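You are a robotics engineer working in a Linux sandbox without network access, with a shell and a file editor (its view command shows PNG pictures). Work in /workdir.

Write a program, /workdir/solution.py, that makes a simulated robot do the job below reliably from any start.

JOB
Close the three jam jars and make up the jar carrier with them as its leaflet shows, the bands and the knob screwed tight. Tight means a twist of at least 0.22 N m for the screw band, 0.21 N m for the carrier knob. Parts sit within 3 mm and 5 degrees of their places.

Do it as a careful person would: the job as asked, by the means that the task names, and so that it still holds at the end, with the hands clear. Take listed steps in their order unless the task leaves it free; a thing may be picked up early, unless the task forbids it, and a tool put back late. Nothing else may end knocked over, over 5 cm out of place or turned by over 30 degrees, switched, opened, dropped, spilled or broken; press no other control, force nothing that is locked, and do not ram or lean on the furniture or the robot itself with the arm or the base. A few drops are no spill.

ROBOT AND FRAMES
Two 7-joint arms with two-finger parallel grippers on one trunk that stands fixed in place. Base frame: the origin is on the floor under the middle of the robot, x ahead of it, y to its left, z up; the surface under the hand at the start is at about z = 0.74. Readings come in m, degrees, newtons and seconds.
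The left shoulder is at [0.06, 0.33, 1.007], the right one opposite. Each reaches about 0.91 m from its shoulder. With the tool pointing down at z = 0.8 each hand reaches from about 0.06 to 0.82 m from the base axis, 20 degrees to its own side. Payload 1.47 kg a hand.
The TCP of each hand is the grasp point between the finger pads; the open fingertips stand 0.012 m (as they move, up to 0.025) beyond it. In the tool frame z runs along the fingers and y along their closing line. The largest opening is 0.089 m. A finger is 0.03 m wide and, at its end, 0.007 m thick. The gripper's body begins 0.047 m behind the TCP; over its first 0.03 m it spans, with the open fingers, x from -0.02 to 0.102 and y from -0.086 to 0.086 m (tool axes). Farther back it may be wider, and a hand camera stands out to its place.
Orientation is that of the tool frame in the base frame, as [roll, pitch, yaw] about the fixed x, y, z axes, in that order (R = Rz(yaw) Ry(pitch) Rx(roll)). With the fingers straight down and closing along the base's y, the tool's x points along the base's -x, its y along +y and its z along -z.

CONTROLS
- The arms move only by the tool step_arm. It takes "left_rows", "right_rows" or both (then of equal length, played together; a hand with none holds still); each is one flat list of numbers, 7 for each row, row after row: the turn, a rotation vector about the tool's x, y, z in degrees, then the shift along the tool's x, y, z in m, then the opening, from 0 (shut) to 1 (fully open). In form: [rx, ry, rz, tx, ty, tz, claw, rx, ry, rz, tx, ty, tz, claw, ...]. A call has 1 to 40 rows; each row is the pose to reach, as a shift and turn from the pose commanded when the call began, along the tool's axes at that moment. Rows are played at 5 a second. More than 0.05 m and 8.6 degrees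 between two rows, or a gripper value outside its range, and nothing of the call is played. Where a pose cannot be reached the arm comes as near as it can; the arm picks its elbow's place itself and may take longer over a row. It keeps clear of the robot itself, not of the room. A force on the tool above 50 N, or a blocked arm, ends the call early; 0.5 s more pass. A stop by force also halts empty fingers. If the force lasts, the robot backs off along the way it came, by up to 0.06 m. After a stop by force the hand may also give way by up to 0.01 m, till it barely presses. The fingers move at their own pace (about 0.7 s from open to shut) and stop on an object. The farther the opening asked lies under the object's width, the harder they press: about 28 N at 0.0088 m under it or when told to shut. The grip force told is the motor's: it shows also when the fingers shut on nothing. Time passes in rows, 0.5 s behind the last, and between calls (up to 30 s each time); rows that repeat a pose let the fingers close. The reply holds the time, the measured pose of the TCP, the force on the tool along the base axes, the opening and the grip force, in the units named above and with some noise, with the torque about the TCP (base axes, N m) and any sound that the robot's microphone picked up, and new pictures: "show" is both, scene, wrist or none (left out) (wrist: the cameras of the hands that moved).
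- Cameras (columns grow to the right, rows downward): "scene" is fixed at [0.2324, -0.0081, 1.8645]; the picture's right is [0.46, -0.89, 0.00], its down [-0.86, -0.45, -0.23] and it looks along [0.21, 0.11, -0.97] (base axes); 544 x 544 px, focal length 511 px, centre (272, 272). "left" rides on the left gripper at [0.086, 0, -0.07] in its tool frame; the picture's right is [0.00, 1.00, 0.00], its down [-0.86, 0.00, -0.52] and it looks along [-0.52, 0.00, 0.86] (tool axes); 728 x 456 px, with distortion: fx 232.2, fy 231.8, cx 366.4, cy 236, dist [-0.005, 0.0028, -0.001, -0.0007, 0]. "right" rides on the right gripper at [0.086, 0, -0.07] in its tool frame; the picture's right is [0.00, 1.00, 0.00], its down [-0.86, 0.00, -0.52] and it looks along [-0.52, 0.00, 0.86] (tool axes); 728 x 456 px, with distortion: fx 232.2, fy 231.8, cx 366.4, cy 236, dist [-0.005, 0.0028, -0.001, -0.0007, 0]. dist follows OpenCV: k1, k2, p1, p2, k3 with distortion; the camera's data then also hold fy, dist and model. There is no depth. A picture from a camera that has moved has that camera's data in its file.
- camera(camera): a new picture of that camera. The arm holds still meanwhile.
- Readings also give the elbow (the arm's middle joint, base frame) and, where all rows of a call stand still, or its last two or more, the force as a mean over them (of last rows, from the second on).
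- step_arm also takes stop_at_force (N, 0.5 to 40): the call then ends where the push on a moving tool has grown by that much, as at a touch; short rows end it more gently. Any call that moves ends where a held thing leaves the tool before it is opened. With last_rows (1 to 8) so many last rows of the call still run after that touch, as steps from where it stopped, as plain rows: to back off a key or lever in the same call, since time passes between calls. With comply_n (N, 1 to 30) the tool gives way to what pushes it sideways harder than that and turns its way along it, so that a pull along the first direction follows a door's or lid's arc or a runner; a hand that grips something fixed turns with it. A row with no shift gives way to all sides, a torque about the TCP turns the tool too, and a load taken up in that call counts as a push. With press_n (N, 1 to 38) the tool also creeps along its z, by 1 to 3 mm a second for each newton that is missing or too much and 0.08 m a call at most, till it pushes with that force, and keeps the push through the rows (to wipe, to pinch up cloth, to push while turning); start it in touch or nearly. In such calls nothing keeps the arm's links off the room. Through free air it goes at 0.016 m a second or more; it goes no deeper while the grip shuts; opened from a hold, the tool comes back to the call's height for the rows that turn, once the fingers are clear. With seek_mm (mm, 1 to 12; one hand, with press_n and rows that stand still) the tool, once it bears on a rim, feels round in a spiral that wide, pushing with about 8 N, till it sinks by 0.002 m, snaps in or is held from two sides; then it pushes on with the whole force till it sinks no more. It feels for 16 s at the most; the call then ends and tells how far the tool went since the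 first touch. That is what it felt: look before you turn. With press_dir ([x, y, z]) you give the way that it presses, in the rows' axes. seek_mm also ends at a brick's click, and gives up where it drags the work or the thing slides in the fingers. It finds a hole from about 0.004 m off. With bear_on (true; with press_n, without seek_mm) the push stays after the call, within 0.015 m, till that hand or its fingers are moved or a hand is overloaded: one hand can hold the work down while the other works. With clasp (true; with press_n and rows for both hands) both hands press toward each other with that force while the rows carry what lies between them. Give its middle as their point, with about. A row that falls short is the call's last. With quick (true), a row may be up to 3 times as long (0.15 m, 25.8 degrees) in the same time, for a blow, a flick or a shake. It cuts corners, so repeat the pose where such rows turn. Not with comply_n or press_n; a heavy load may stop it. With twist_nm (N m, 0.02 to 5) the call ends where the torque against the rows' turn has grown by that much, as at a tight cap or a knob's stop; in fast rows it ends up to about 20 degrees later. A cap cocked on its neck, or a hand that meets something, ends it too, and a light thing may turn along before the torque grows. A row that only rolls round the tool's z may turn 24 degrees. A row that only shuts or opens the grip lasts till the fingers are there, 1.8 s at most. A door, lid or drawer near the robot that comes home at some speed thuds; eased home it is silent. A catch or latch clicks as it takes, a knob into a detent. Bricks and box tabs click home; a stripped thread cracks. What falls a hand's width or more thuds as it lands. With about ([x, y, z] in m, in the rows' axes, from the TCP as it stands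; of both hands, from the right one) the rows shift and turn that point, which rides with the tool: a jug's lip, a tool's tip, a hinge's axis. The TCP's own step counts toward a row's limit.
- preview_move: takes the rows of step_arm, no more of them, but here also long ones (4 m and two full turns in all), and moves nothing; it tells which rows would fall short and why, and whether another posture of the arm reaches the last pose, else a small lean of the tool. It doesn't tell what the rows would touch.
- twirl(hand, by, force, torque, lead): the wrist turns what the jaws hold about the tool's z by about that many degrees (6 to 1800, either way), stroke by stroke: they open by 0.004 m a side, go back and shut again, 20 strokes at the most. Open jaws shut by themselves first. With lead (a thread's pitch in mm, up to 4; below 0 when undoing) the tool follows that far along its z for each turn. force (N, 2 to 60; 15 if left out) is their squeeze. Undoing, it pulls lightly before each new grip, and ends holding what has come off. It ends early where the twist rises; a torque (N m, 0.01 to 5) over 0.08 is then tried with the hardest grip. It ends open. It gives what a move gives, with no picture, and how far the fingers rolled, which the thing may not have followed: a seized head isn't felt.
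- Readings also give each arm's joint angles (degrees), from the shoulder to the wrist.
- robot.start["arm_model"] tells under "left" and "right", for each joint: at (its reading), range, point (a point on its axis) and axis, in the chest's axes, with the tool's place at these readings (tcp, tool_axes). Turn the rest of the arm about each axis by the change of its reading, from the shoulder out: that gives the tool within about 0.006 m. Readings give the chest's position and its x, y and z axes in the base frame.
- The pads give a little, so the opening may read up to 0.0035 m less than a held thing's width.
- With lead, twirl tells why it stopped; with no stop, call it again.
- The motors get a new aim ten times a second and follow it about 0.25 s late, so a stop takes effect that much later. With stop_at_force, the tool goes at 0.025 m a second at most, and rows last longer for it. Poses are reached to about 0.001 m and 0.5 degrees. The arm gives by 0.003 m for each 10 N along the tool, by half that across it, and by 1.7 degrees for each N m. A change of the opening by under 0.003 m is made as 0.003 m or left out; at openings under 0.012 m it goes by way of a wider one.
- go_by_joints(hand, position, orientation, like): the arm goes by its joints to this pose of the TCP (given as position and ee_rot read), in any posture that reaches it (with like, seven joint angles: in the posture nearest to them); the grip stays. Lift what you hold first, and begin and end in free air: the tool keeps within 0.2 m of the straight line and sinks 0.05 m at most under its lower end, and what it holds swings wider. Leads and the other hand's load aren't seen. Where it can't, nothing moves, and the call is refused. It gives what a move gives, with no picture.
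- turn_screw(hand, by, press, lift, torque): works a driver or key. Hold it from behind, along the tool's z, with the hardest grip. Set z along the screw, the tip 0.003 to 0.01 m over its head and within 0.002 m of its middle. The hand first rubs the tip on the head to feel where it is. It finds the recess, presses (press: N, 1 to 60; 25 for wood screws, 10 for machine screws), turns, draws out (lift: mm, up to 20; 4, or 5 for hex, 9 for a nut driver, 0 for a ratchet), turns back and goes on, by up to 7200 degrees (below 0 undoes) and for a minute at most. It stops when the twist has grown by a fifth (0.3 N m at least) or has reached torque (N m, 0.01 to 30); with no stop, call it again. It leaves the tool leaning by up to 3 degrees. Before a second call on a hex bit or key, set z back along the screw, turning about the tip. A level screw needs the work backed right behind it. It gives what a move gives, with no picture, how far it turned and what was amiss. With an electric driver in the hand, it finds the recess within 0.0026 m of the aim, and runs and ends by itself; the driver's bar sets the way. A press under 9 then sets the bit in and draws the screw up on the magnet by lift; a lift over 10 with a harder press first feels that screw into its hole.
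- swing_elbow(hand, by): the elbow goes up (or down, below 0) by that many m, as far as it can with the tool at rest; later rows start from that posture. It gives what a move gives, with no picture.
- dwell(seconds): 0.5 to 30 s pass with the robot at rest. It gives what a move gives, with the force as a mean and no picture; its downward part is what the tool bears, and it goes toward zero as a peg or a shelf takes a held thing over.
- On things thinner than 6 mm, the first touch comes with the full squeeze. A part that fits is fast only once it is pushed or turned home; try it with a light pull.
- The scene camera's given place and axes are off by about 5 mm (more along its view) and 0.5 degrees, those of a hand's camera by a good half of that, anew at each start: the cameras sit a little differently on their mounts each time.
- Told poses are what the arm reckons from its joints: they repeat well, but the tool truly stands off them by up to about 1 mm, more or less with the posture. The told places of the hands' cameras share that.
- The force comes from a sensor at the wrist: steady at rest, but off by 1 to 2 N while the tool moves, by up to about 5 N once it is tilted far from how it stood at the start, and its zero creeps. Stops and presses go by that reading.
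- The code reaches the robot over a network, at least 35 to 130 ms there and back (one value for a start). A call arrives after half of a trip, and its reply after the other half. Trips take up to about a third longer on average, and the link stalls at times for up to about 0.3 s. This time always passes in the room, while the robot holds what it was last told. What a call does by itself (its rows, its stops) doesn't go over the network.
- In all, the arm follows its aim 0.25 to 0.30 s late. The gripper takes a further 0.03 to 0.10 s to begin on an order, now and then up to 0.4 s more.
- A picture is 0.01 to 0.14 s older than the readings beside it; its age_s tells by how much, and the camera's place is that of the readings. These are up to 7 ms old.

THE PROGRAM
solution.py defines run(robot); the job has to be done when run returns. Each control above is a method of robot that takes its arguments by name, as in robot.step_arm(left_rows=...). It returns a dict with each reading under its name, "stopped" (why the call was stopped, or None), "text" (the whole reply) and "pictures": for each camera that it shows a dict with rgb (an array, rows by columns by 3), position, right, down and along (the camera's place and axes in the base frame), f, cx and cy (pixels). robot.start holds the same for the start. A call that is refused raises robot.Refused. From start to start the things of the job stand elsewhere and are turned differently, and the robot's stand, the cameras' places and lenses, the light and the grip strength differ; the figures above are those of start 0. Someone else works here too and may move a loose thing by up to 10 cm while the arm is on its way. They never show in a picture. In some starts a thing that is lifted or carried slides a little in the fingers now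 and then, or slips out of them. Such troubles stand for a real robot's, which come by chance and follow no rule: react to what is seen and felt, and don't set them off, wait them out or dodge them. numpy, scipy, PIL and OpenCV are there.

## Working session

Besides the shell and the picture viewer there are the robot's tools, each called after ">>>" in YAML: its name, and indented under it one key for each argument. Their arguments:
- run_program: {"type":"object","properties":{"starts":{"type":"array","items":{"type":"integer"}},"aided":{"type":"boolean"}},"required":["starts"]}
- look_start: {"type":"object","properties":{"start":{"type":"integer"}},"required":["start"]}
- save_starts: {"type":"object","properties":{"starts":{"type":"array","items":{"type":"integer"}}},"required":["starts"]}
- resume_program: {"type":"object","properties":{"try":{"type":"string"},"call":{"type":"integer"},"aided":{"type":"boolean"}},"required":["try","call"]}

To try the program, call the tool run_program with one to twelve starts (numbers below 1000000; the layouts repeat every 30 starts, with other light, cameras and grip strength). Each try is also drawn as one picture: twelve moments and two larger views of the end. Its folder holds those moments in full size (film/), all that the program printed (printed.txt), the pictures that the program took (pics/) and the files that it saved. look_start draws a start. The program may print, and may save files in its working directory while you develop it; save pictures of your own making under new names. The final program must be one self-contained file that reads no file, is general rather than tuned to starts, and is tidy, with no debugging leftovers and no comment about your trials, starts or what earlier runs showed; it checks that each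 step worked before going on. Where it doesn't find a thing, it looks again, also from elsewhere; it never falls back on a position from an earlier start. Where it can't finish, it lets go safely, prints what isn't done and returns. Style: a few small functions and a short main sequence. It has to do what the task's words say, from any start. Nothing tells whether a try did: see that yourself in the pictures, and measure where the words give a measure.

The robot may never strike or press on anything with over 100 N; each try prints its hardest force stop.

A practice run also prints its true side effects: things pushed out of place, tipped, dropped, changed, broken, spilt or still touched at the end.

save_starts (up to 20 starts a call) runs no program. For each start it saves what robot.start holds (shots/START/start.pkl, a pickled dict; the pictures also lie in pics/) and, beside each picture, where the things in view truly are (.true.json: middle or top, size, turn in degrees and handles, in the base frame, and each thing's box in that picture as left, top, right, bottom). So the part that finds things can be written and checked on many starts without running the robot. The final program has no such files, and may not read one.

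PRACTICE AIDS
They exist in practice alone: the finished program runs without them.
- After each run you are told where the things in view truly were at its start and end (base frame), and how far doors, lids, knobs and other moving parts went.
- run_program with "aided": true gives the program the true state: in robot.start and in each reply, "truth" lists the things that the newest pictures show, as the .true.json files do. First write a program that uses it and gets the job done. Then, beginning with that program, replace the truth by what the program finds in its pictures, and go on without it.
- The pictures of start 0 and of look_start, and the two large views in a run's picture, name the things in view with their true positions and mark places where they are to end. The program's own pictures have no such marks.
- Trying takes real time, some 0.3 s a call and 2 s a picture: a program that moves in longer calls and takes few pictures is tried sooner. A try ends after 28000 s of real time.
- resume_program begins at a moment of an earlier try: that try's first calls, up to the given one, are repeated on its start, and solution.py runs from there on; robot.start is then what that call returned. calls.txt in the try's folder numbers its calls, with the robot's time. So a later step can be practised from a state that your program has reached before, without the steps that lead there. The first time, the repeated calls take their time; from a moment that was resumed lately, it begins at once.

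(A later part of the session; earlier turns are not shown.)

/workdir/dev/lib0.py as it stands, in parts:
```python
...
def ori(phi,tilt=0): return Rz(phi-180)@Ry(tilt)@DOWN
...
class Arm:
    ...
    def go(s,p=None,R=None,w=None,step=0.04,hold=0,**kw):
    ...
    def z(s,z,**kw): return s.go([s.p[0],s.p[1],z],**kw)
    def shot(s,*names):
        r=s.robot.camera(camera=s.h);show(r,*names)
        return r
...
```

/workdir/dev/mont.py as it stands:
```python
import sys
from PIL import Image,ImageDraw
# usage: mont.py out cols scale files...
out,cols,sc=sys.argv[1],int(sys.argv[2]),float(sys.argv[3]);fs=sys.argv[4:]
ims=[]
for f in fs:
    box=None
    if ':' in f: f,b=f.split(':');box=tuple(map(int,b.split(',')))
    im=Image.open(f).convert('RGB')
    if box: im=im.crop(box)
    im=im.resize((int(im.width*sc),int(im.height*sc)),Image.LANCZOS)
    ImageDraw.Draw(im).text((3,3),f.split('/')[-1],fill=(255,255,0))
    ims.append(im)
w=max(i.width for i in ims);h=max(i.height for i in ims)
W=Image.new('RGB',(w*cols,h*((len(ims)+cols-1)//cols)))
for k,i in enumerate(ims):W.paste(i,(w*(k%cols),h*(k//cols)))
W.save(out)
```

View /workdir/t2.png

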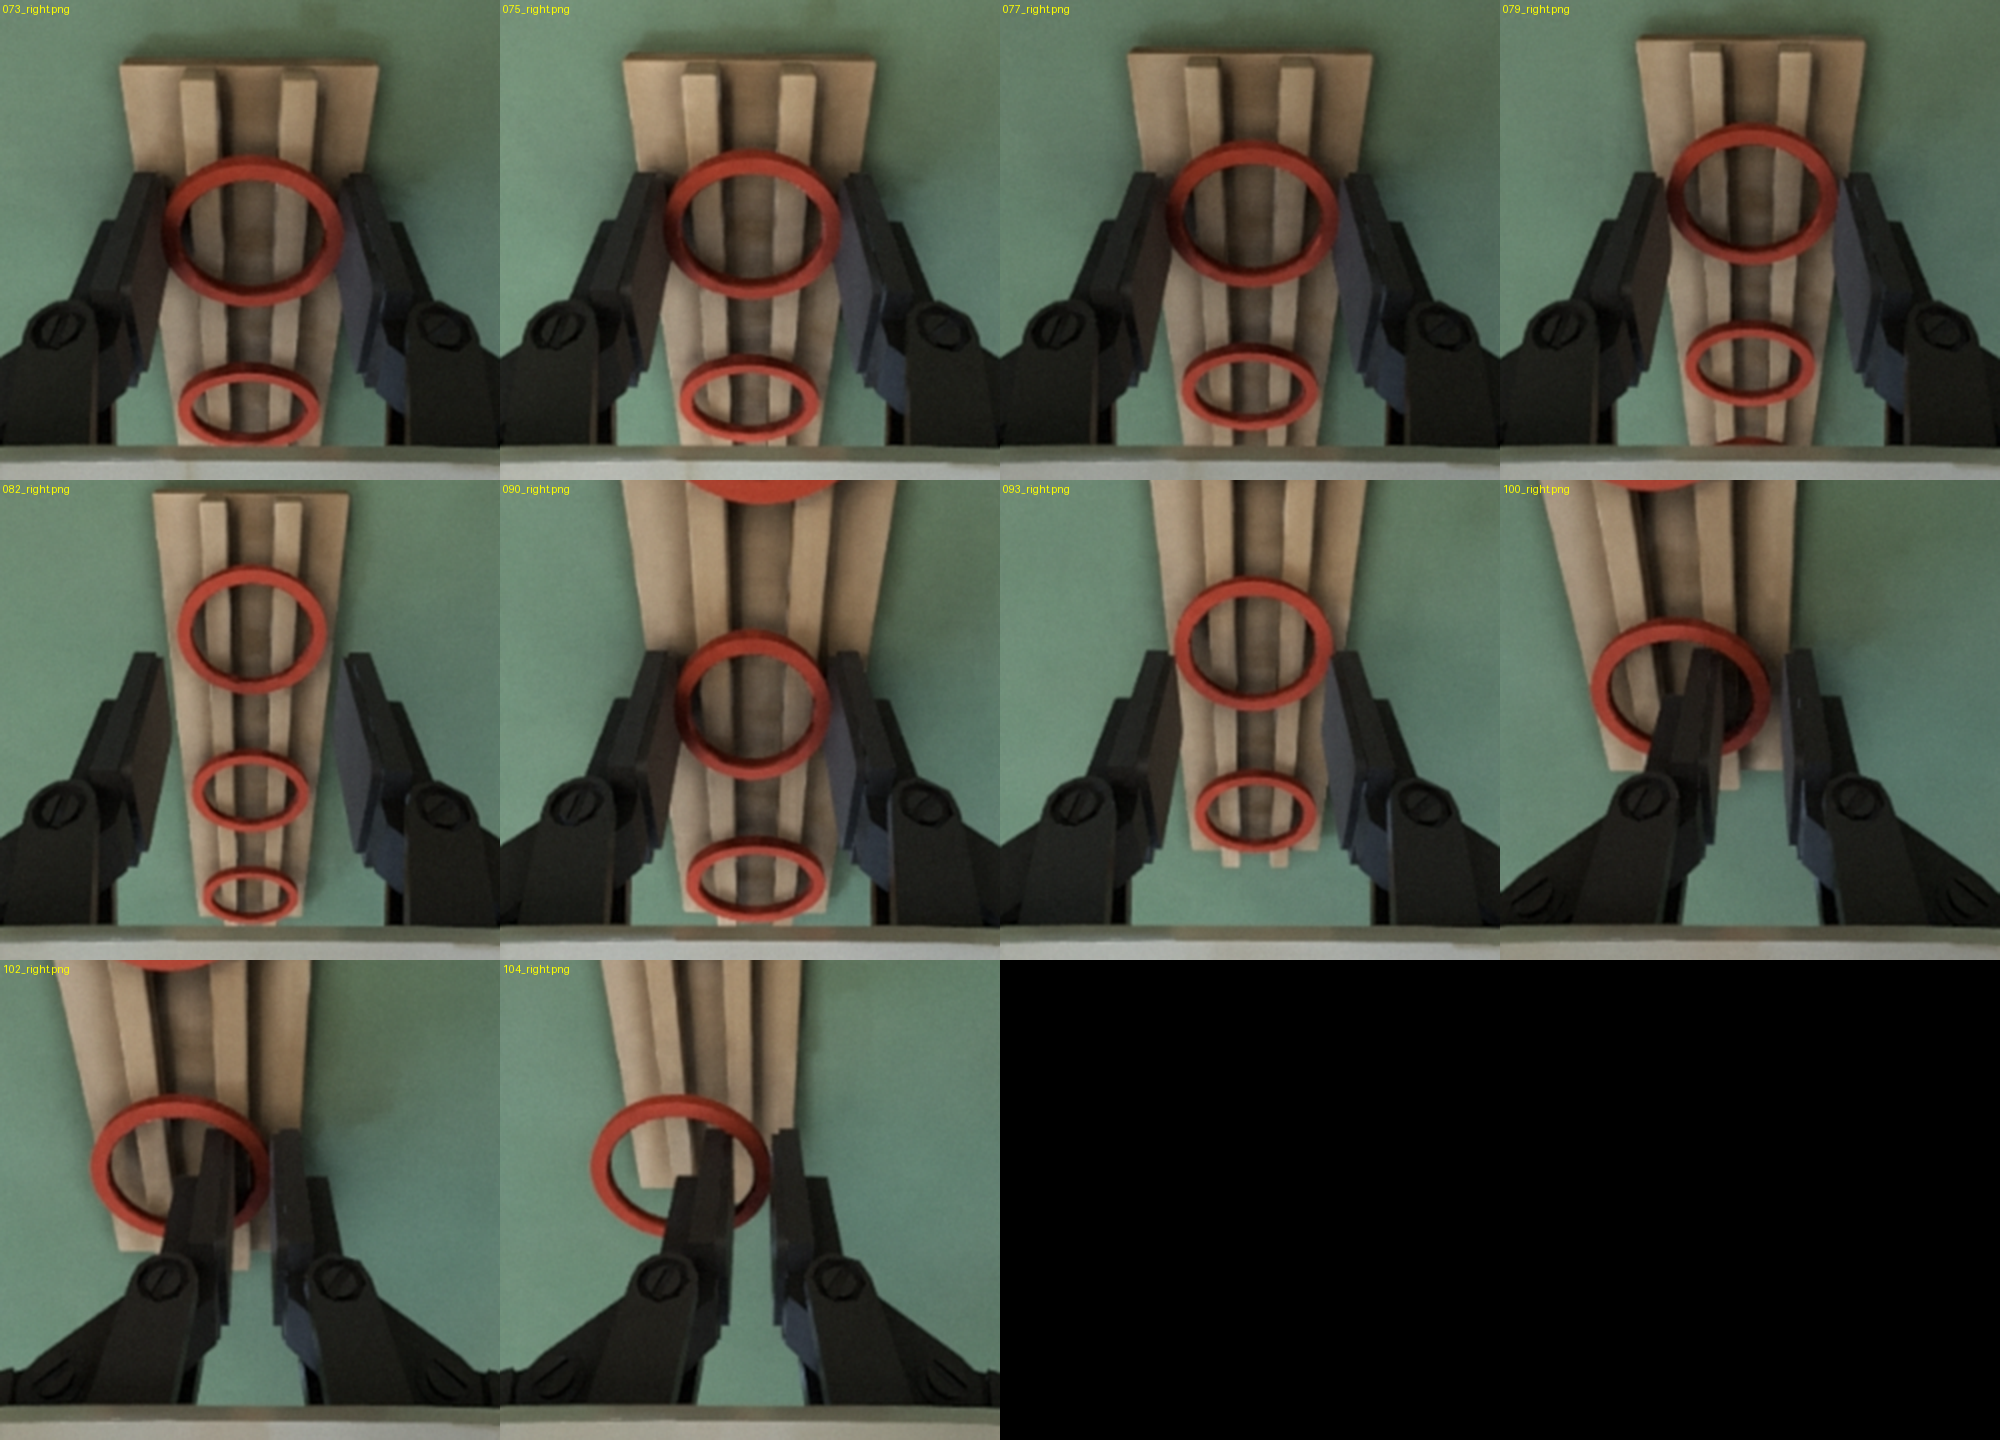

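```bash
cd /workdir; cat dev/lib0.py > solution.py; cat >> solution.py <<'E'
def run(robot):
    L=Arm(robot,'left');R=Arm(robot,'right')
    def ring(r,y):
        for t in r['truth']:
            if 'ring' in t['name'] and abs(t['centre'][1]-y)<0.04: print('    T',t); return t
    R.go([0.486,-0.15,0.85],ori(106),w=0.06)
    c=[0.486,-0.15]
    for w in (0.035,0.028,0.02,0.0):
        R.go([*c,0.79],w=0.06,hold=2)
        R.z(0.7735,hold=2)
        R.go(w=w,hold=4);ring(R.shot(),-.15)
        R.z(0.785,hold=1);t=ring(R.shot(),-.15)
        R.go(hold=20);t=ring(R.shot(),-.15)
        if t['centre'][2]>0.758: R.z(0.776,hold=1,stop_at_force=3)
        R.go(w=0.06,hold=3)
        c=ring(R.shot(),-.15)['centre'][:2]
    R.z(0.80)
    # by its wall, at the end of the ring that lies between the ribs
    u=np.array([np.cos(np.radians(106)),np.sin(np.radians(106))])
    c=np.array([0.508,-0.229])+0.0191*u
    R.go([*c,0.80],ori(16),w=0.02,hold=3);R.z(0.7795,hold=2);ring(R.shot(),-.229)
    R.go(w=0,hold=4);ring(R.shot(),-.229)
    R.z(0.81,hold=3);t=ring(R.shot(),-.229)
    off=R.R.T@(np.array(t['centre'])-R.p);print('off',off)
    R.z(0.93)
    R.go(R=ori(-60))
    tgt=np.array([0.531,0.0363,0.832+0.004])-R.R@off
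    R.go([*tgt[:2],0.93]);R.z(tgt[2]+0.006,hold=2);ring(R.shot(),.036)
    R.z(tgt[2]-0.01,stop_at_force=2);ring(R.shot(),.036)
    R.go(w=0.016,hold=3);ring(R.shot(),.036)
    R.z(0.90);ring(R.shot(),.036)
E
```

```text
(no output)
```

>>> resume_program:
  try: "runs/004_start0"
  call: 52
  aided: true

```text
start 0: the program ran to its end; ended at 153 s after 64 calls; force stops 0; side effects: none; picture: runs/006_start0/film.png
truly, at the start (base frame, m): jar carrier middle [0.5, 0.09, 0.813], turned -90.0 degrees; glass-top jar middle [0.508, 0.4, 0.782], turned -78.0 degrees; sealing ring middle [0.486, -0.15, 0.756], turned -74.0 degrees; glass disc lid middle [0.65, 0.142, 0.746], turned 21.0 degrees; glass-top jar middle [0.523, 0.245, 0.782], turned 69.0 degrees; sealing ring middle [0.508, -0.229, 0.756], turned -74.0 degrees; glass disc lid middle [0.335, 0.083, 0.746], turned 23.0 degrees; glass-top jar middle [0.352, 0.518, 0.782], turned 145.0 degrees; sealing ring middle [0.53, -0.308, 0.756], turned -74.0 degrees; glass disc lid middle [0.68, -0.134, 0.746], turned 153.0 degrees; wooden sleeve middle [0.711, -0.265, 0.77], turned 14.0 degrees; screw band middle [0.63, 0.279, 0.753], turned -92.0 degrees; screw band middle [0.339, 0.17, 0.753], turned -157.0 degrees; screw band middle [0.405, 0.266, 0.753], turned -57.0 degrees; carrier knob middle [0.315, -0.12, 0.755], turned -16.0 degrees; ribbed drying board middle [0.508, -0.229, 0.747], turned -74.0 degrees
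truly, at the end (base frame, m): jar carrier middle [0.5, 0.09, 0.813], turned -90.0 degrees; glass-top jar middle [0.531, 0.144, 0.79], turned -78.0 degrees; sealing ring middle [0.484, -0.151, 0.756], turned -76.0 degrees; glass disc lid middle [0.65, 0.142, 0.746], turned 21.0 degrees; glass-top jar middle [0.532, 0.036, 0.79], turned 69.0 degrees; sealing ring middle [0.532, 0.036, 0.824], turned -149.0 degrees; glass disc lid middle [0.335, 0.083, 0.746], turned 23.0 degrees; glass-top jar middle [0.439, 0.09, 0.79], turned 145.0 degrees; sealing ring middle [0.529, -0.308, 0.756], turned -74.0 degrees; glass disc lid middle [0.68, -0.134, 0.746], turned 153.0 degrees; wooden sleeve middle [0.711, -0.265, 0.77], turned 14.0 degrees; screw band middle [0.63, 0.279, 0.753], turned -92.0 degrees; screw band middle [0.339, 0.17, 0.753], turned -157.0 degrees; screw band middle [0.405, 0.266, 0.753], turned -57.0 degrees; carrier knob middle [0.315, -0.12, 0.755], turned -16.0 degrees; jar carrier leaflet middle [0.807, 0.134, 0.873], turned -93.0 degrees
-0.1] T [-0.02, -0.03, 0.0] w 0.0108 28.0 q7 -19.5  
    T {'name': 'sealing ring', 'centre': [0.507, -0.229, 0.756], 'size': [0.049, 0.049, 0.004], 'yaw': -74.0, 'tilt': 0, 'foot_top_z': [0.754, 0.758]}
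141.0 r go [ 0.5027 -0.2106  0.81  ] -> [0.5026, -0.211, 0.8101] [179.9, -0.1, 16.0] F [0.0, -0.2, -0.1] T [0.03, -0.01, 0.0] w 0.0108 28.2 q7 -15.4  
    T {'name': 'sealing ring', 'centre': [0.508, -0.229, 0.787], 'size': [0.049, 0.049, 0.004], 'yaw': -74.0, 'tilt': 0, 'foot_top_z': [0.784, 0.789]}
off [2.43796488e-17 1.91000000e-02 2.30000000e-02]
142.5 r go [ 0.5027 -0.2106  0.93  ] -> [0.5019, -0.2111, 0.9297] [179.9, 0.0, 16.1] F [0.2, 0.2, 0.0] T [-0.03, 0.03, 0.0] w 0.0108 27.7 q7 -1.0  
145.1 r go [ 0.5027 -0.2106  0.93  ] -> [0.5027, -0.2105, 0.9303] [180.0, 0.0, -60.0] F [0.1, 0.3, 0.3] T [-0.04, 0.0, 0.0] w 0.0108 28.1 q7 75.0  
147.2 r go [0.5475 0.0459 0.93  ] -> [0.5474, 0.0459, 0.929] [180.0, 0.0, -59.9] F [-0.3, -0.2, 0.0] T [0.04, -0.05, 0.0] w 0.0108 28.3 q7 84.7  
148.6 r go [0.5475 0.0459 0.865 ] -> [0.5471, 0.0452, 0.8641] [180.0, 0.0, -59.9] F [0.1, 0.5, 0.5] T [-0.08, 0.0, 0.0] w 0.0108 28.4 q7 82.2  
    T {'name': 'sealing ring', 'centre': [0.531, 0.036, 0.84], 'size': [0.049, 0.049, 0.004], 'yaw': -149.0, 'tilt': 0, 'foot_top_z': [0.838, 0.843]}
149.9 r go [0.5475 0.0459 0.849 ] -> [0.5472, 0.0451, 0.8581] [180.0, 0.0, -59.9] F [0.1, 0.1, 0.7] T [-0.04, 0.0, 0.01] w 0.0108 28.1 q7 82.1 stopped in row 1 (right hand): the force on the tool changed by as much as was asked; the commanded pose now lies on the row's line, as far along as the tool got stopped in row 1 (right hand): the force on the tool changed by as much as was asked; the commanded pose now lies on the row's line, as far along as the tool got
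    T {'name': 'sealing ring', 'centre': [0.531, 0.036, 0.834], 'size': [0.049, 0.049, 0.004], 'yaw': -149.0, 'tilt': 0, 'foot_top_z': [0.832, 0.836]}
151.6 r go [0.5472 0.0451 0.8581] -> [0.547, 0.0453, 0.8582] [180.0, 0.0, -59.9] F [-0.2, 0.4, 0.7] T [-0.03, 0.0, 0.0] w 0.0156 0.0 q7 82.1  
    T {'name': 'sealing ring', 'centre': [0.532, 0.036, 0.824], 'size': [0.049, 0.049, 0.004], 'yaw': -149.0, 'tilt': 0, 'foot_top_z': [0.822, 0.826]}
152.7 r go [0.5472 0.0451 0.9   ] -> [0.5469, 0.045, 0.9003] [180.0, 0.0, -59.9] F [0.0, 0.4, 0.0] T [-0.05, 0.0, -0.01] w 0.0156 0.1 q7 83.5  
    T {'name': 'sealing ring', 'centre': [0.532, 0.036, 0.824], 'size': [0.049, 0.049, 0.004], 'yaw': -149.0, 'tilt': 0, 'foot_top_z': [0.822, 0.826]}
```

```bash
cd /workdir; cut -c1-170 runs/006_start0/printed.txt | head -48 | sed "s/'name': 'sealing ring', //; s/'size'.*'yaw/yaw/";  P=runs/006_start0/pics; B=240,170,490,410; python3 dev/mont.py t2.png 6 1.3 $(ls $P/*_right.png | tail -n 23 | sed "s/$/:$B/")
```

```text
78.7 r go [ 0.486 -0.15   0.85 ] -> [0.4861, -0.1498, 0.85] [-179.8, 0.0, 106.0] F [-0.4, 0.3, 0.1] T [-0.06, -0.08, 0.0] w 0.06 0.0 q7 -87.8  
80.0 r go [ 0.486 -0.15   0.79 ] -> [0.4858, -0.151, 0.79] [-179.9, 0.0, 106.2] F [-0.1, 0.2, 0.4] T [-0.02, -0.02, 0.0] w 0.06 0.0 q7 -92.6  
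81.2 r go [ 0.486  -0.15    0.7735] -> [0.486, -0.1505, 0.7735] [-179.9, 0.0, 106.2] F [0.1, 0.0, 0.2] T [0.0, 0.0, 0.0] w 0.06 0.1 q7 -95.0  
83.2 r go [ 0.486  -0.15    0.7735] -> [0.486, -0.1504, 0.7738] [-179.9, 0.0, 106.2] F [0.2, 0.3, 0.6] T [0.0, -0.04, -0.01] w 0.0352 1.5 q7 -95.0  
    T {'centre': [0.485, -0.15, 0.756], yaw': -75.0, 'tilt': 0, 'foot_top_z': [0.754, 0.758]}
84.3 r go [ 0.486 -0.15   0.785] -> [0.4856, -0.1501, 0.7846] [-179.9, 0.0, 106.2] F [-0.1, 0.1, -0.2] T [-0.01, -0.01, 0.0] w 0.0352 1.6 q7 -93.9  
    T {'centre': [0.485, -0.15, 0.767], yaw': -75.0, 'tilt': 0, 'foot_top_z': [0.765, 0.769]}
89.2 r go [ 0.486 -0.15   0.785] -> [0.4858, -0.1502, 0.7846] [-179.9, 0.0, 106.2] F [-0.2, 0.2, -0.2] T [-0.02, -0.03, 0.0] w 0.0352 0.2 q7 -93.9  
    T {'centre': [0.485, -0.15, 0.767], yaw': -75.0, 'tilt': 0, 'foot_top_z': [0.765, 0.769]}
90.4 r go [ 0.486 -0.15   0.776] -> [0.4861, -0.1502, 0.7759] [-179.9, 0.0, 106.2] F [-0.4, 0.2, 0.1] T [-0.03, -0.07, 0.0] w 0.0352 0.9 q7 -94.7  
92.0 r go [ 0.486 -0.15   0.776] -> [0.4861, -0.1502, 0.7759] [-179.9, 0.0, 106.2] F [-0.4, 0.2, 0.2] T [-0.02, -0.07, 0.01] w 0.06 0.0 q7 -94.7  
    T {'centre': [0.486, -0.15, 0.756], yaw': -75.0, 'tilt': 0, 'foot_top_z': [0.754, 0.758]}
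93.2 r go [ 0.486 -0.15   0.79 ] -> [0.4862, -0.1504, 0.7898] [-179.9, 0.0, 106.2] F [0.0, 0.2, 0.1] T [-0.02, -0.02, 0.0] w 0.06 0.1 q7 -93.4  
94.5 r go [ 0.486  -0.15    0.7735] -> [0.4857, -0.1504, 0.7735] [-179.9, 0.0, 106.2] F [-0.1, 0.3, 0.2] T [-0.04, -0.02, 0.0] w 0.06 0.1 q7 -94.7  
96.7 r go [ 0.486  -0.15    0.7735] -> [0.4859, -0.15, 0.7746] [-179.9, -0.1, 106.1] F [-0.8, -0.2, 2.8] T [0.0, 0.03, 0.02] w 0.03 18.3 q7 -94.6  
    T {'centre': [0.485, -0.15, 0.756], yaw': -75.0, 'tilt': 0, 'foot_top_z': [0.754, 0.758]}
97.7 r go [ 0.486 -0.15   0.785] -> [0.4852, -0.1506, 0.7843] [-180.0, -0.2, 106.2] F [-0.1, 0.0, -0.9] T [0.08, 0.0, 0.0] w 0.03 18.2 q7 -93.8  
    T {'centre': [0.485, -0.15, 0.766], yaw': -75.0, 'tilt': 0, 'foot_top_z': [0.764, 0.768]}
102.6 r go [ 0.486 -0.15   0.785] -> [0.4854, -0.1504, 0.7843] [-180.0, -0.2, 106.2] F [-0.2, 0.0, -1.0] T [0.08, -0.02, 0.0] w 0.03 18.3 q7 -93.8  
    T {'centre': [0.485, -0.15, 0.766], yaw': -75.0, 'tilt': 0, 'foot_top_z': [0.764, 0.768]}
103.8 r go [ 0.486 -0.15   0.776] -> [0.4857, -0.1505, 0.7756] [-180.0, -0.2, 106.2] F [-0.4, 0.1, -1.1] T [0.07, -0.03, -0.01] w 0.03 18.4 q7 -94.6  
105.4 r go [ 0.486 -0.15   0.776] -> [0.4856, -0.1505, 0.7755] [179.9, 0.3, 106.2] F [-0.4, 0.3, 0.0] T [-0.04, -0.07, 0.0] w 0.0604 0.1 q7 -93.9  
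    T {'centre': [0.485, -0.15, 0.756], yaw': -75.0, 'tilt': 0, 'foot_top_z': [0.754, 0.758]}
106.7 r go [ 0.485 -0.15   0.79 ] -> [0.4845, -0.1502, 0.79] [179.9, 0.3, 106.2] F [-0.4, 0.4, 0.2] T [-0.06, -0.06, 0.0] w 0.0604 0.1 q7 -92.4  
107.8 r go [ 0.485  -0.15    0.7735] -> [0.4848, -0.1503, 0.7732] [180.0, 0.3, 106.2] F [-0.2, 0.1, 0.3] T [-0.01, -0.04, 0.0] w 0.0604 0.1 q7 -93.8  
109.8 r go [ 0.485  -0.15    0.7735] -> [0.4847, -0.1503, 0.7735] [179.9, 0.3, 106.2] F [-0.5, 0.1, 1.2] T [0.02, -0.06, 0.0] w 0.03 24.4 q7 -93.8  
    T {'centre': [0.484, -0.151, 0.756], yaw': -75.0, 'tilt': 0, 'foot_top_z': [0.754, 0.758]}
110.9 r go [ 0.485 -0.15   0.785] -> [0.4845, -0.1505, 0.7848] [180.0, 0.2, 106.2] F [-0.1, 0.5, -1.0] T [0.0, 0.0, 0.0] w 0.03 24.5 q7 -92.9  
    T {'centre': [0.484, -0.151, 0.767], yaw': -75.0, 'tilt': 0, 'foot_top_z': [0.765, 0.769]}
115.8 r go [ 0.485 -0.15   0.785] -> [0.4845, -0.1504, 0.7847] [180.0, 0.2, 106.2] F [-0.1, 0.5, -0.9] T [0.01, -0.01, 0.0] w 0.03 25.1 q7 -92.9  
    T {'centre': [0.484, -0.151, 0.767], yaw': -75.0, 'tilt': 0, 'foot_top_z': [0.765, 0.769]}
117.0 r go [ 0.485 -0.15   0.776] -> [0.4845, -0.1502, 0.776] [180.0, 0.2, 106.2] F [-0.3, 0.4, -0.8] T [0.03, -0.02, 0.0] w 0.03 24.8 q7 -93.6  
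118.6 r go [ 0.485 -0.15   0.776] -> [0.4845, -0.1502, 0.7759] [180.0, 0.2, 106.2] F [-0.3, 0.3, 0.1] T [-0.04, -0.05, 0.0] w 0.0604 0.1 q7 -93.6  
    T {'centre': [0.484, -0.15, 0.756], yaw': -75.0, 'tilt': 0, 'foot_top_z': [0.754, 0.758]}
119.8 r go [ 0.484 -0.15   0.79 ] -> [0.4836, -0.1508, 0.7898] [180.0, 0.2, 106.2] F [-0.3, 0.3, 0.1] T [-0.03, -0.04, 0.0] w 0.0604 0.0 q7 -92.3  
121.0 r go [ 0.484  -0.15    0.7735] -> [0.4837, -0.1501, 0.7732] [180.0, 0.2, 106.2] F [-0.2, 0.5, 0.3] T [-0.07, -0.03, 0.0] w 0.0604 0.1 q7 -93.5  
123.1 r go [ 0.484  -0.15    0.7735] -> [0.4842, -0.15, 0.7749] [-180.0, 0.1, 106.2] F [-0.3, 0.2, 2.9] T [-0.05, 0.0, 0.01] w 0.03 28.2 q7 -93.5  
    T {'centre': [0.484, -0.15, 0.756], yaw': -75.0, 'tilt': 0, 'foot_top_z': [0.754, 0.758]}
124.2 r go [ 0.484 -0.15   0.785] -> [0.4838, -0.1498, 0.7844] [-180.0, 0.0, 106.2] F [0.0, 0.4, -0.9] T [0.03, 0.02, 0.0] w 0.03 27.7 q7 -93.7  
    T {'centre': [0.483, -0.15, 0.766], yaw': -75.0, 'tilt': 0, 'foot_top_z': [0.764, 0.768]}
129.0 r go [ 0.484 -0.15   0.785] -> [0.4839, -0.1498, 0.7843] [-180.0, 0.0, 106.2] F [0.1, 0.5, -0.9] T [0.01, 0.03, 0.0] w 0.03 27.8 q7 -93.7  
    T {'centre': [0.484, -0.15, 0.766], yaw': -75.0, 'tilt': 0, 'foot_top_z': [0.764, 0.768]}
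130.2 r go [ 0.484 -0.15   0.776] -> [0.4833, -0.1505, 0.7753] [-180.0, 0.0, 106.2] F [-0.1, 0.4, -0.9] T [0.02, 0.0, 0.01] w 0.03 28.2 q7 -94.5  
132.0 r go [ 0.484 -0.15   0.776] -> [0.4836, -0.1506, 0.7754] [-180.0, 0.0, 106.2] F [0.1, 0.5, 0.1] T [-0.07, 0.01, 0.0] w 0.0604 0.1 q7 -94.5  
    T {'centre': [0.483, -0.151, 0.756], yaw': -75.0, 'tilt': 0, 'foot_top_z': [0.754, 0.758]}
132.9 r go [ 0.484 -0.15   0.8  ] -> [0.4836, -0.1504, 0.8] [-180.0, 0.0, 106.2] F [-0.2, 0.5, 0.4] T [-0.07, -0.02, 0.0] w 0.0604 0.1 q7 -92.1  
136.5 r go [ 0.5027 -0.2106  0.8   ] -> [0.5027, -0.2107, 0.8001] [179.9, -0.1, 16.1] F [0.3, 0.3, 0.2] T [-0.04, 0.04, 0.01] w 0.0203 0.2 q7 -17.0  
137.7 r go [ 0.5027 -0.2106  0.7795] -> [0.5026, -0.211, 0.7796] [179.9, -0.1, 16.0] F [0.9, -0.1, 1.6] T [-0.01, 0.0, 0.0] w 0.0203 0.0 q7 -19.5  
```

View /workdir/t2.png

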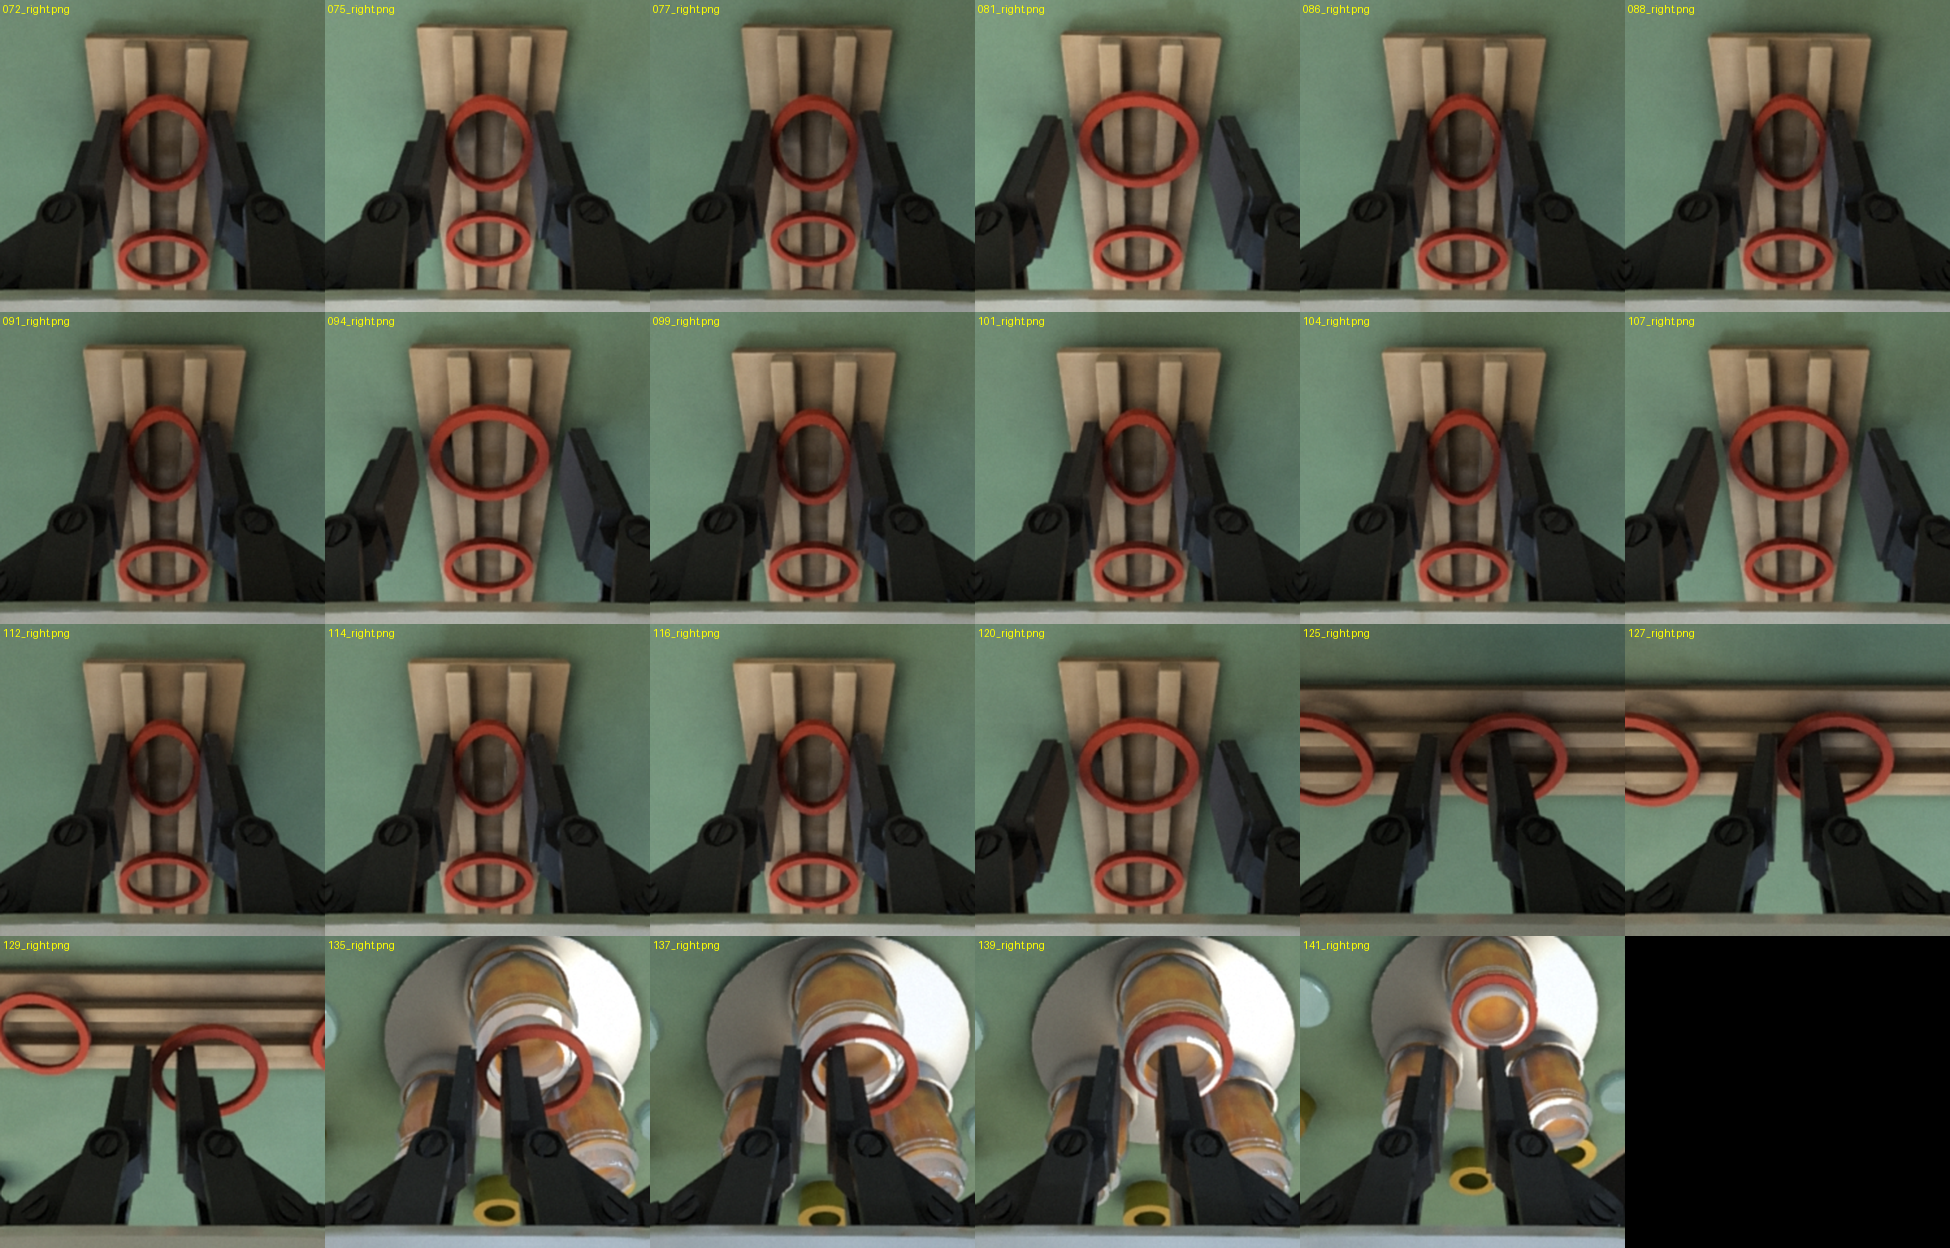

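```bash
cd /workdir; tail -n 3 runs/006_start0/calls.txt; cat dev/lib0.py > solution.py; cat >> solution.py <<'E'
def run(robot):
    L=Arm(robot,'left');R=Arm(robot,'right')
    def near(r,*ns):
        for t in r['truth']:
            if any(n in t['name'] for n in ns) and np.hypot(*(np.array(t['centre'][:2])-R.p[:2]))<0.04 or 'carrier' in ns and t['name']=='jar carrier': print('    T',t['name'],t['centre'],t['yaw'],t['tilt'],t['foot_top_z'])
    J=[0.532,0.036]
    R.z(0.95);R.go([0.335,0.083,0.95],ori(0),w=0.07);R.go(R=ori(-30))
    R.z(0.7645,hold=2);R.go(w=0.035,hold=4);near(R.shot(),'lid')
    R.z(0.94);R.go([*J,0.94],ori(-60));R.z(0.866,hold=2);near(R.shot(),'lid','jar')
    R.z(0.84,stop_at_force=4);near(R.shot(),'lid','jar','ring')
    R.go(w=0.065,hold=3);near(R.shot(),'lid','jar','ring');R.z(0.95)
    R.go([0.339,0.17,0.95],ori(-30),w=0.075)
    R.z(0.775,hold=2);R.go(w=0.04,hold=4);near(R.shot(),'band')
    R.z(0.96);R.go([*J,0.96],ori(-60));R.z(0.885,hold=2);near(R.shot(),'band','jar')
    R.z(0.84,stop_at_force=5);near(R.shot(),'band','lid','jar','ring')
    R.go(R=ori(-10),hold=1);near(R.shot(),'band','jar')
    for k in range(8):
        R.go(w=0.066,hold=2);R.go(R=ori(-10),hold=1) if False else None
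        R.go(R=ori(-10));R.go(w=0.04,hold=2)
        R.go(R=ori(-110),press_n=6,twist_nm=0.3);near(R.shot(),'band','jar','lid')
E
```

```text
114 151.7 s camera
115 152.7 s step_arm
116 152.7 s camera
```

>>> resume_program:
  try: "runs/006_start0"
  call: 116
  aided: true

```text
start 0: the program ran to its end; ended at 262 s after 67 calls; force stops 0; side effects: jc jar1 is still touched; jc band1 is still touched; picture: runs/007_start0/film.png
truly, at the start (base frame, m): jar carrier middle [0.5, 0.09, 0.813], turned -90.0 degrees; glass-top jar middle [0.508, 0.4, 0.782], turned -78.0 degrees; sealing ring middle [0.486, -0.15, 0.756], turned -74.0 degrees; glass disc lid middle [0.65, 0.142, 0.746], turned 21.0 degrees; glass-top jar middle [0.523, 0.245, 0.782], turned 69.0 degrees; sealing ring middle [0.508, -0.229, 0.756], turned -74.0 degrees; glass disc lid middle [0.335, 0.083, 0.746], turned 23.0 degrees; glass-top jar middle [0.352, 0.518, 0.782], turned 145.0 degrees; sealing ring middle [0.53, -0.308, 0.756], turned -74.0 degrees; glass disc lid middle [0.68, -0.134, 0.746], turned 153.0 degrees; wooden sleeve middle [0.711, -0.265, 0.77], turned 14.0 degrees; screw band middle [0.63, 0.279, 0.753], turned -92.0 degrees; screw band middle [0.339, 0.17, 0.753], turned -157.0 degrees; screw band middle [0.405, 0.266, 0.753], turned -57.0 degrees; carrier knob middle [0.315, -0.12, 0.755], turned -16.0 degrees; ribbed drying board middle [0.508, -0.229, 0.747], turned -74.0 degrees
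truly, at the end (base frame, m): jar carrier middle [0.5, 0.09, 0.813], turned -90.0 degrees; glass-top jar middle [0.531, 0.144, 0.79], turned -78.0 degrees; sealing ring middle [0.484, -0.151, 0.756], turned -76.0 degrees; glass disc lid middle [0.65, 0.142, 0.746], turned 21.0 degrees; glass-top jar middle [0.532, 0.037, 0.79], turned -139.0 degrees; sealing ring middle [0.533, 0.037, 0.824], turned 2.0 degrees; glass disc lid middle [0.533, 0.037, 0.832], turned 145.0 degrees; glass-top jar middle [0.439, 0.09, 0.79], turned 145.0 degrees; sealing ring middle [0.529, -0.308, 0.756], turned -74.0 degrees; glass disc lid middle [0.68, -0.134, 0.746], turned 153.0 degrees; wooden sleeve middle [0.711, -0.265, 0.77], turned 14.0 degrees; screw band middle [0.63, 0.279, 0.753], turned -92.0 degrees; screw band middle [0.533, 0.036, 0.828], turned 145.0 degrees; screw band middle [0.405, 0.266, 0.753], turned -57.0 degrees; ribbed drying board middle [0.507, -0.229, 0.747], turned -74.0 degrees; jar carrier leaflet middle [0.807, 0.134, 0.873], turned -93.0 degrees
0 [0.748, 0.832]
    T glass disc lid [0.533, 0.036, 0.832] 14.0 0 [0.826, 0.838]
    T screw band [0.533, 0.036, 0.828] 84.0 0 [0.815, 0.842]
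234.5 r go [0.533  0.0365 0.8347] -> [0.5329, 0.0366, 0.8347] [-179.9, -0.1, -110.0] F [0.2, 0.6, 0.1] T [-0.08, 0.03, 0.01] w 0.0663 0.1 q7 134.4  
237.7 r go [0.533  0.0365 0.8347] -> [0.5315, 0.0363, 0.8311] [-179.8, -0.3, -10.1] F [0.0, 0.4, -0.2] T [-0.04, -0.01, 0.01] w 0.0663 0.1 q7 43.1  
239.1 r go [0.533  0.0365 0.8347] -> [0.5321, 0.0356, 0.8309] [-179.9, -0.4, -10.2] F [0.1, -0.5, 0.4] T [-0.04, -0.04, 0.01] w 0.0568 27.8 q7 43.2  
242.2 r go [0.533  0.0365 0.8347] -> [0.5323, 0.0362, 0.8302] [-179.8, -0.1, -110.0] F [0.2, 0.0, 5.6] T [-0.16, 0.14, 0.06] w 0.0568 28.3 q7 135.2  
    T glass-top jar [0.532, 0.035, 0.79] 60.0 0 [0.748, 0.832]
    T glass disc lid [0.532, 0.035, 0.832] -16.0 0 [0.826, 0.838]
    T screw band [0.532, 0.035, 0.827] -15.0 0 [0.814, 0.841]
244.1 r go [0.5323 0.0362 0.8302] -> [0.5321, 0.0362, 0.8302] [-179.8, -0.1, -110.0] F [0.1, 0.2, 0.0] T [-0.01, 0.02, 0.0] w 0.0663 0.1 q7 135.3  
247.3 r go [0.5323 0.0362 0.8302] -> [0.532, 0.0361, 0.8258] [-179.9, 0.1, -10.1] F [-0.2, 0.4, -0.2] T [-0.06, -0.03, 0.01] w 0.0663 0.0 q7 43.7  
248.9 r go [0.5323 0.0362 0.8302] -> [0.5325, 0.036, 0.8263] [-179.9, 0.1, -10.1] F [0.6, 0.9, 0.4] T [-0.06, 0.02, 0.02] w 0.0564 28.3 q7 43.8  
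252.1 r go [0.5323 0.0362 0.8302] -> [0.5326, 0.0364, 0.8264] [-179.9, 0.3, -109.9] F [-0.4, 0.8, 6.2] T [-0.06, -0.07, 0.05] w 0.0564 27.9 q7 135.7  
    T glass-top jar [0.532, 0.037, 0.79] -39.0 0 [0.748, 0.832]
    T glass disc lid [0.532, 0.037, 0.832] -115.0 0 [0.826, 0.838]
    T screw band [0.532, 0.037, 0.827] -115.0 0 [0.814, 0.841]
254.0 r go [0.5326 0.0364 0.8264] -> [0.5325, 0.0362, 0.8264] [-179.8, 0.3, -110.0] F [0.5, 0.3, 0.0] T [-0.02, 0.07, 0.01] w 0.0663 0.1 q7 135.8  
257.2 r go [0.5326 0.0364 0.8264] -> [0.5317, 0.036, 0.8221] [-179.9, 0.2, -10.0] F [0.3, 0.3, 0.1] T [-0.04, 0.04, 0.0] w 0.0663 0.0 q7 44.5  
258.6 r go [0.5326 0.0364 0.8264] -> [0.5321, 0.0356, 0.8226] [-179.8, 0.1, -10.1] F [0.5, 0.2, 0.3] T [0.05, -0.01, 0.0] w 0.0572 28.2 q7 44.5  
261.8 r go [0.5326 0.0364 0.8264] -> [0.5328, 0.0369, 0.8227] [-179.7, 0.4, -109.9] F [0.5, 2.0, 5.3] T [-0.09, -0.16, 0.05] w 0.0572 27.8 q7 136.5  
    T glass-top jar [0.532, 0.037, 0.79] -139.0 0 [0.748, 0.832]
    T glass disc lid [0.533, 0.037, 0.832] 145.0 0 [0.826, 0.838]
    T screw band [0.533, 0.036, 0.828] 145.0 0 [0.814, 0.841]
```

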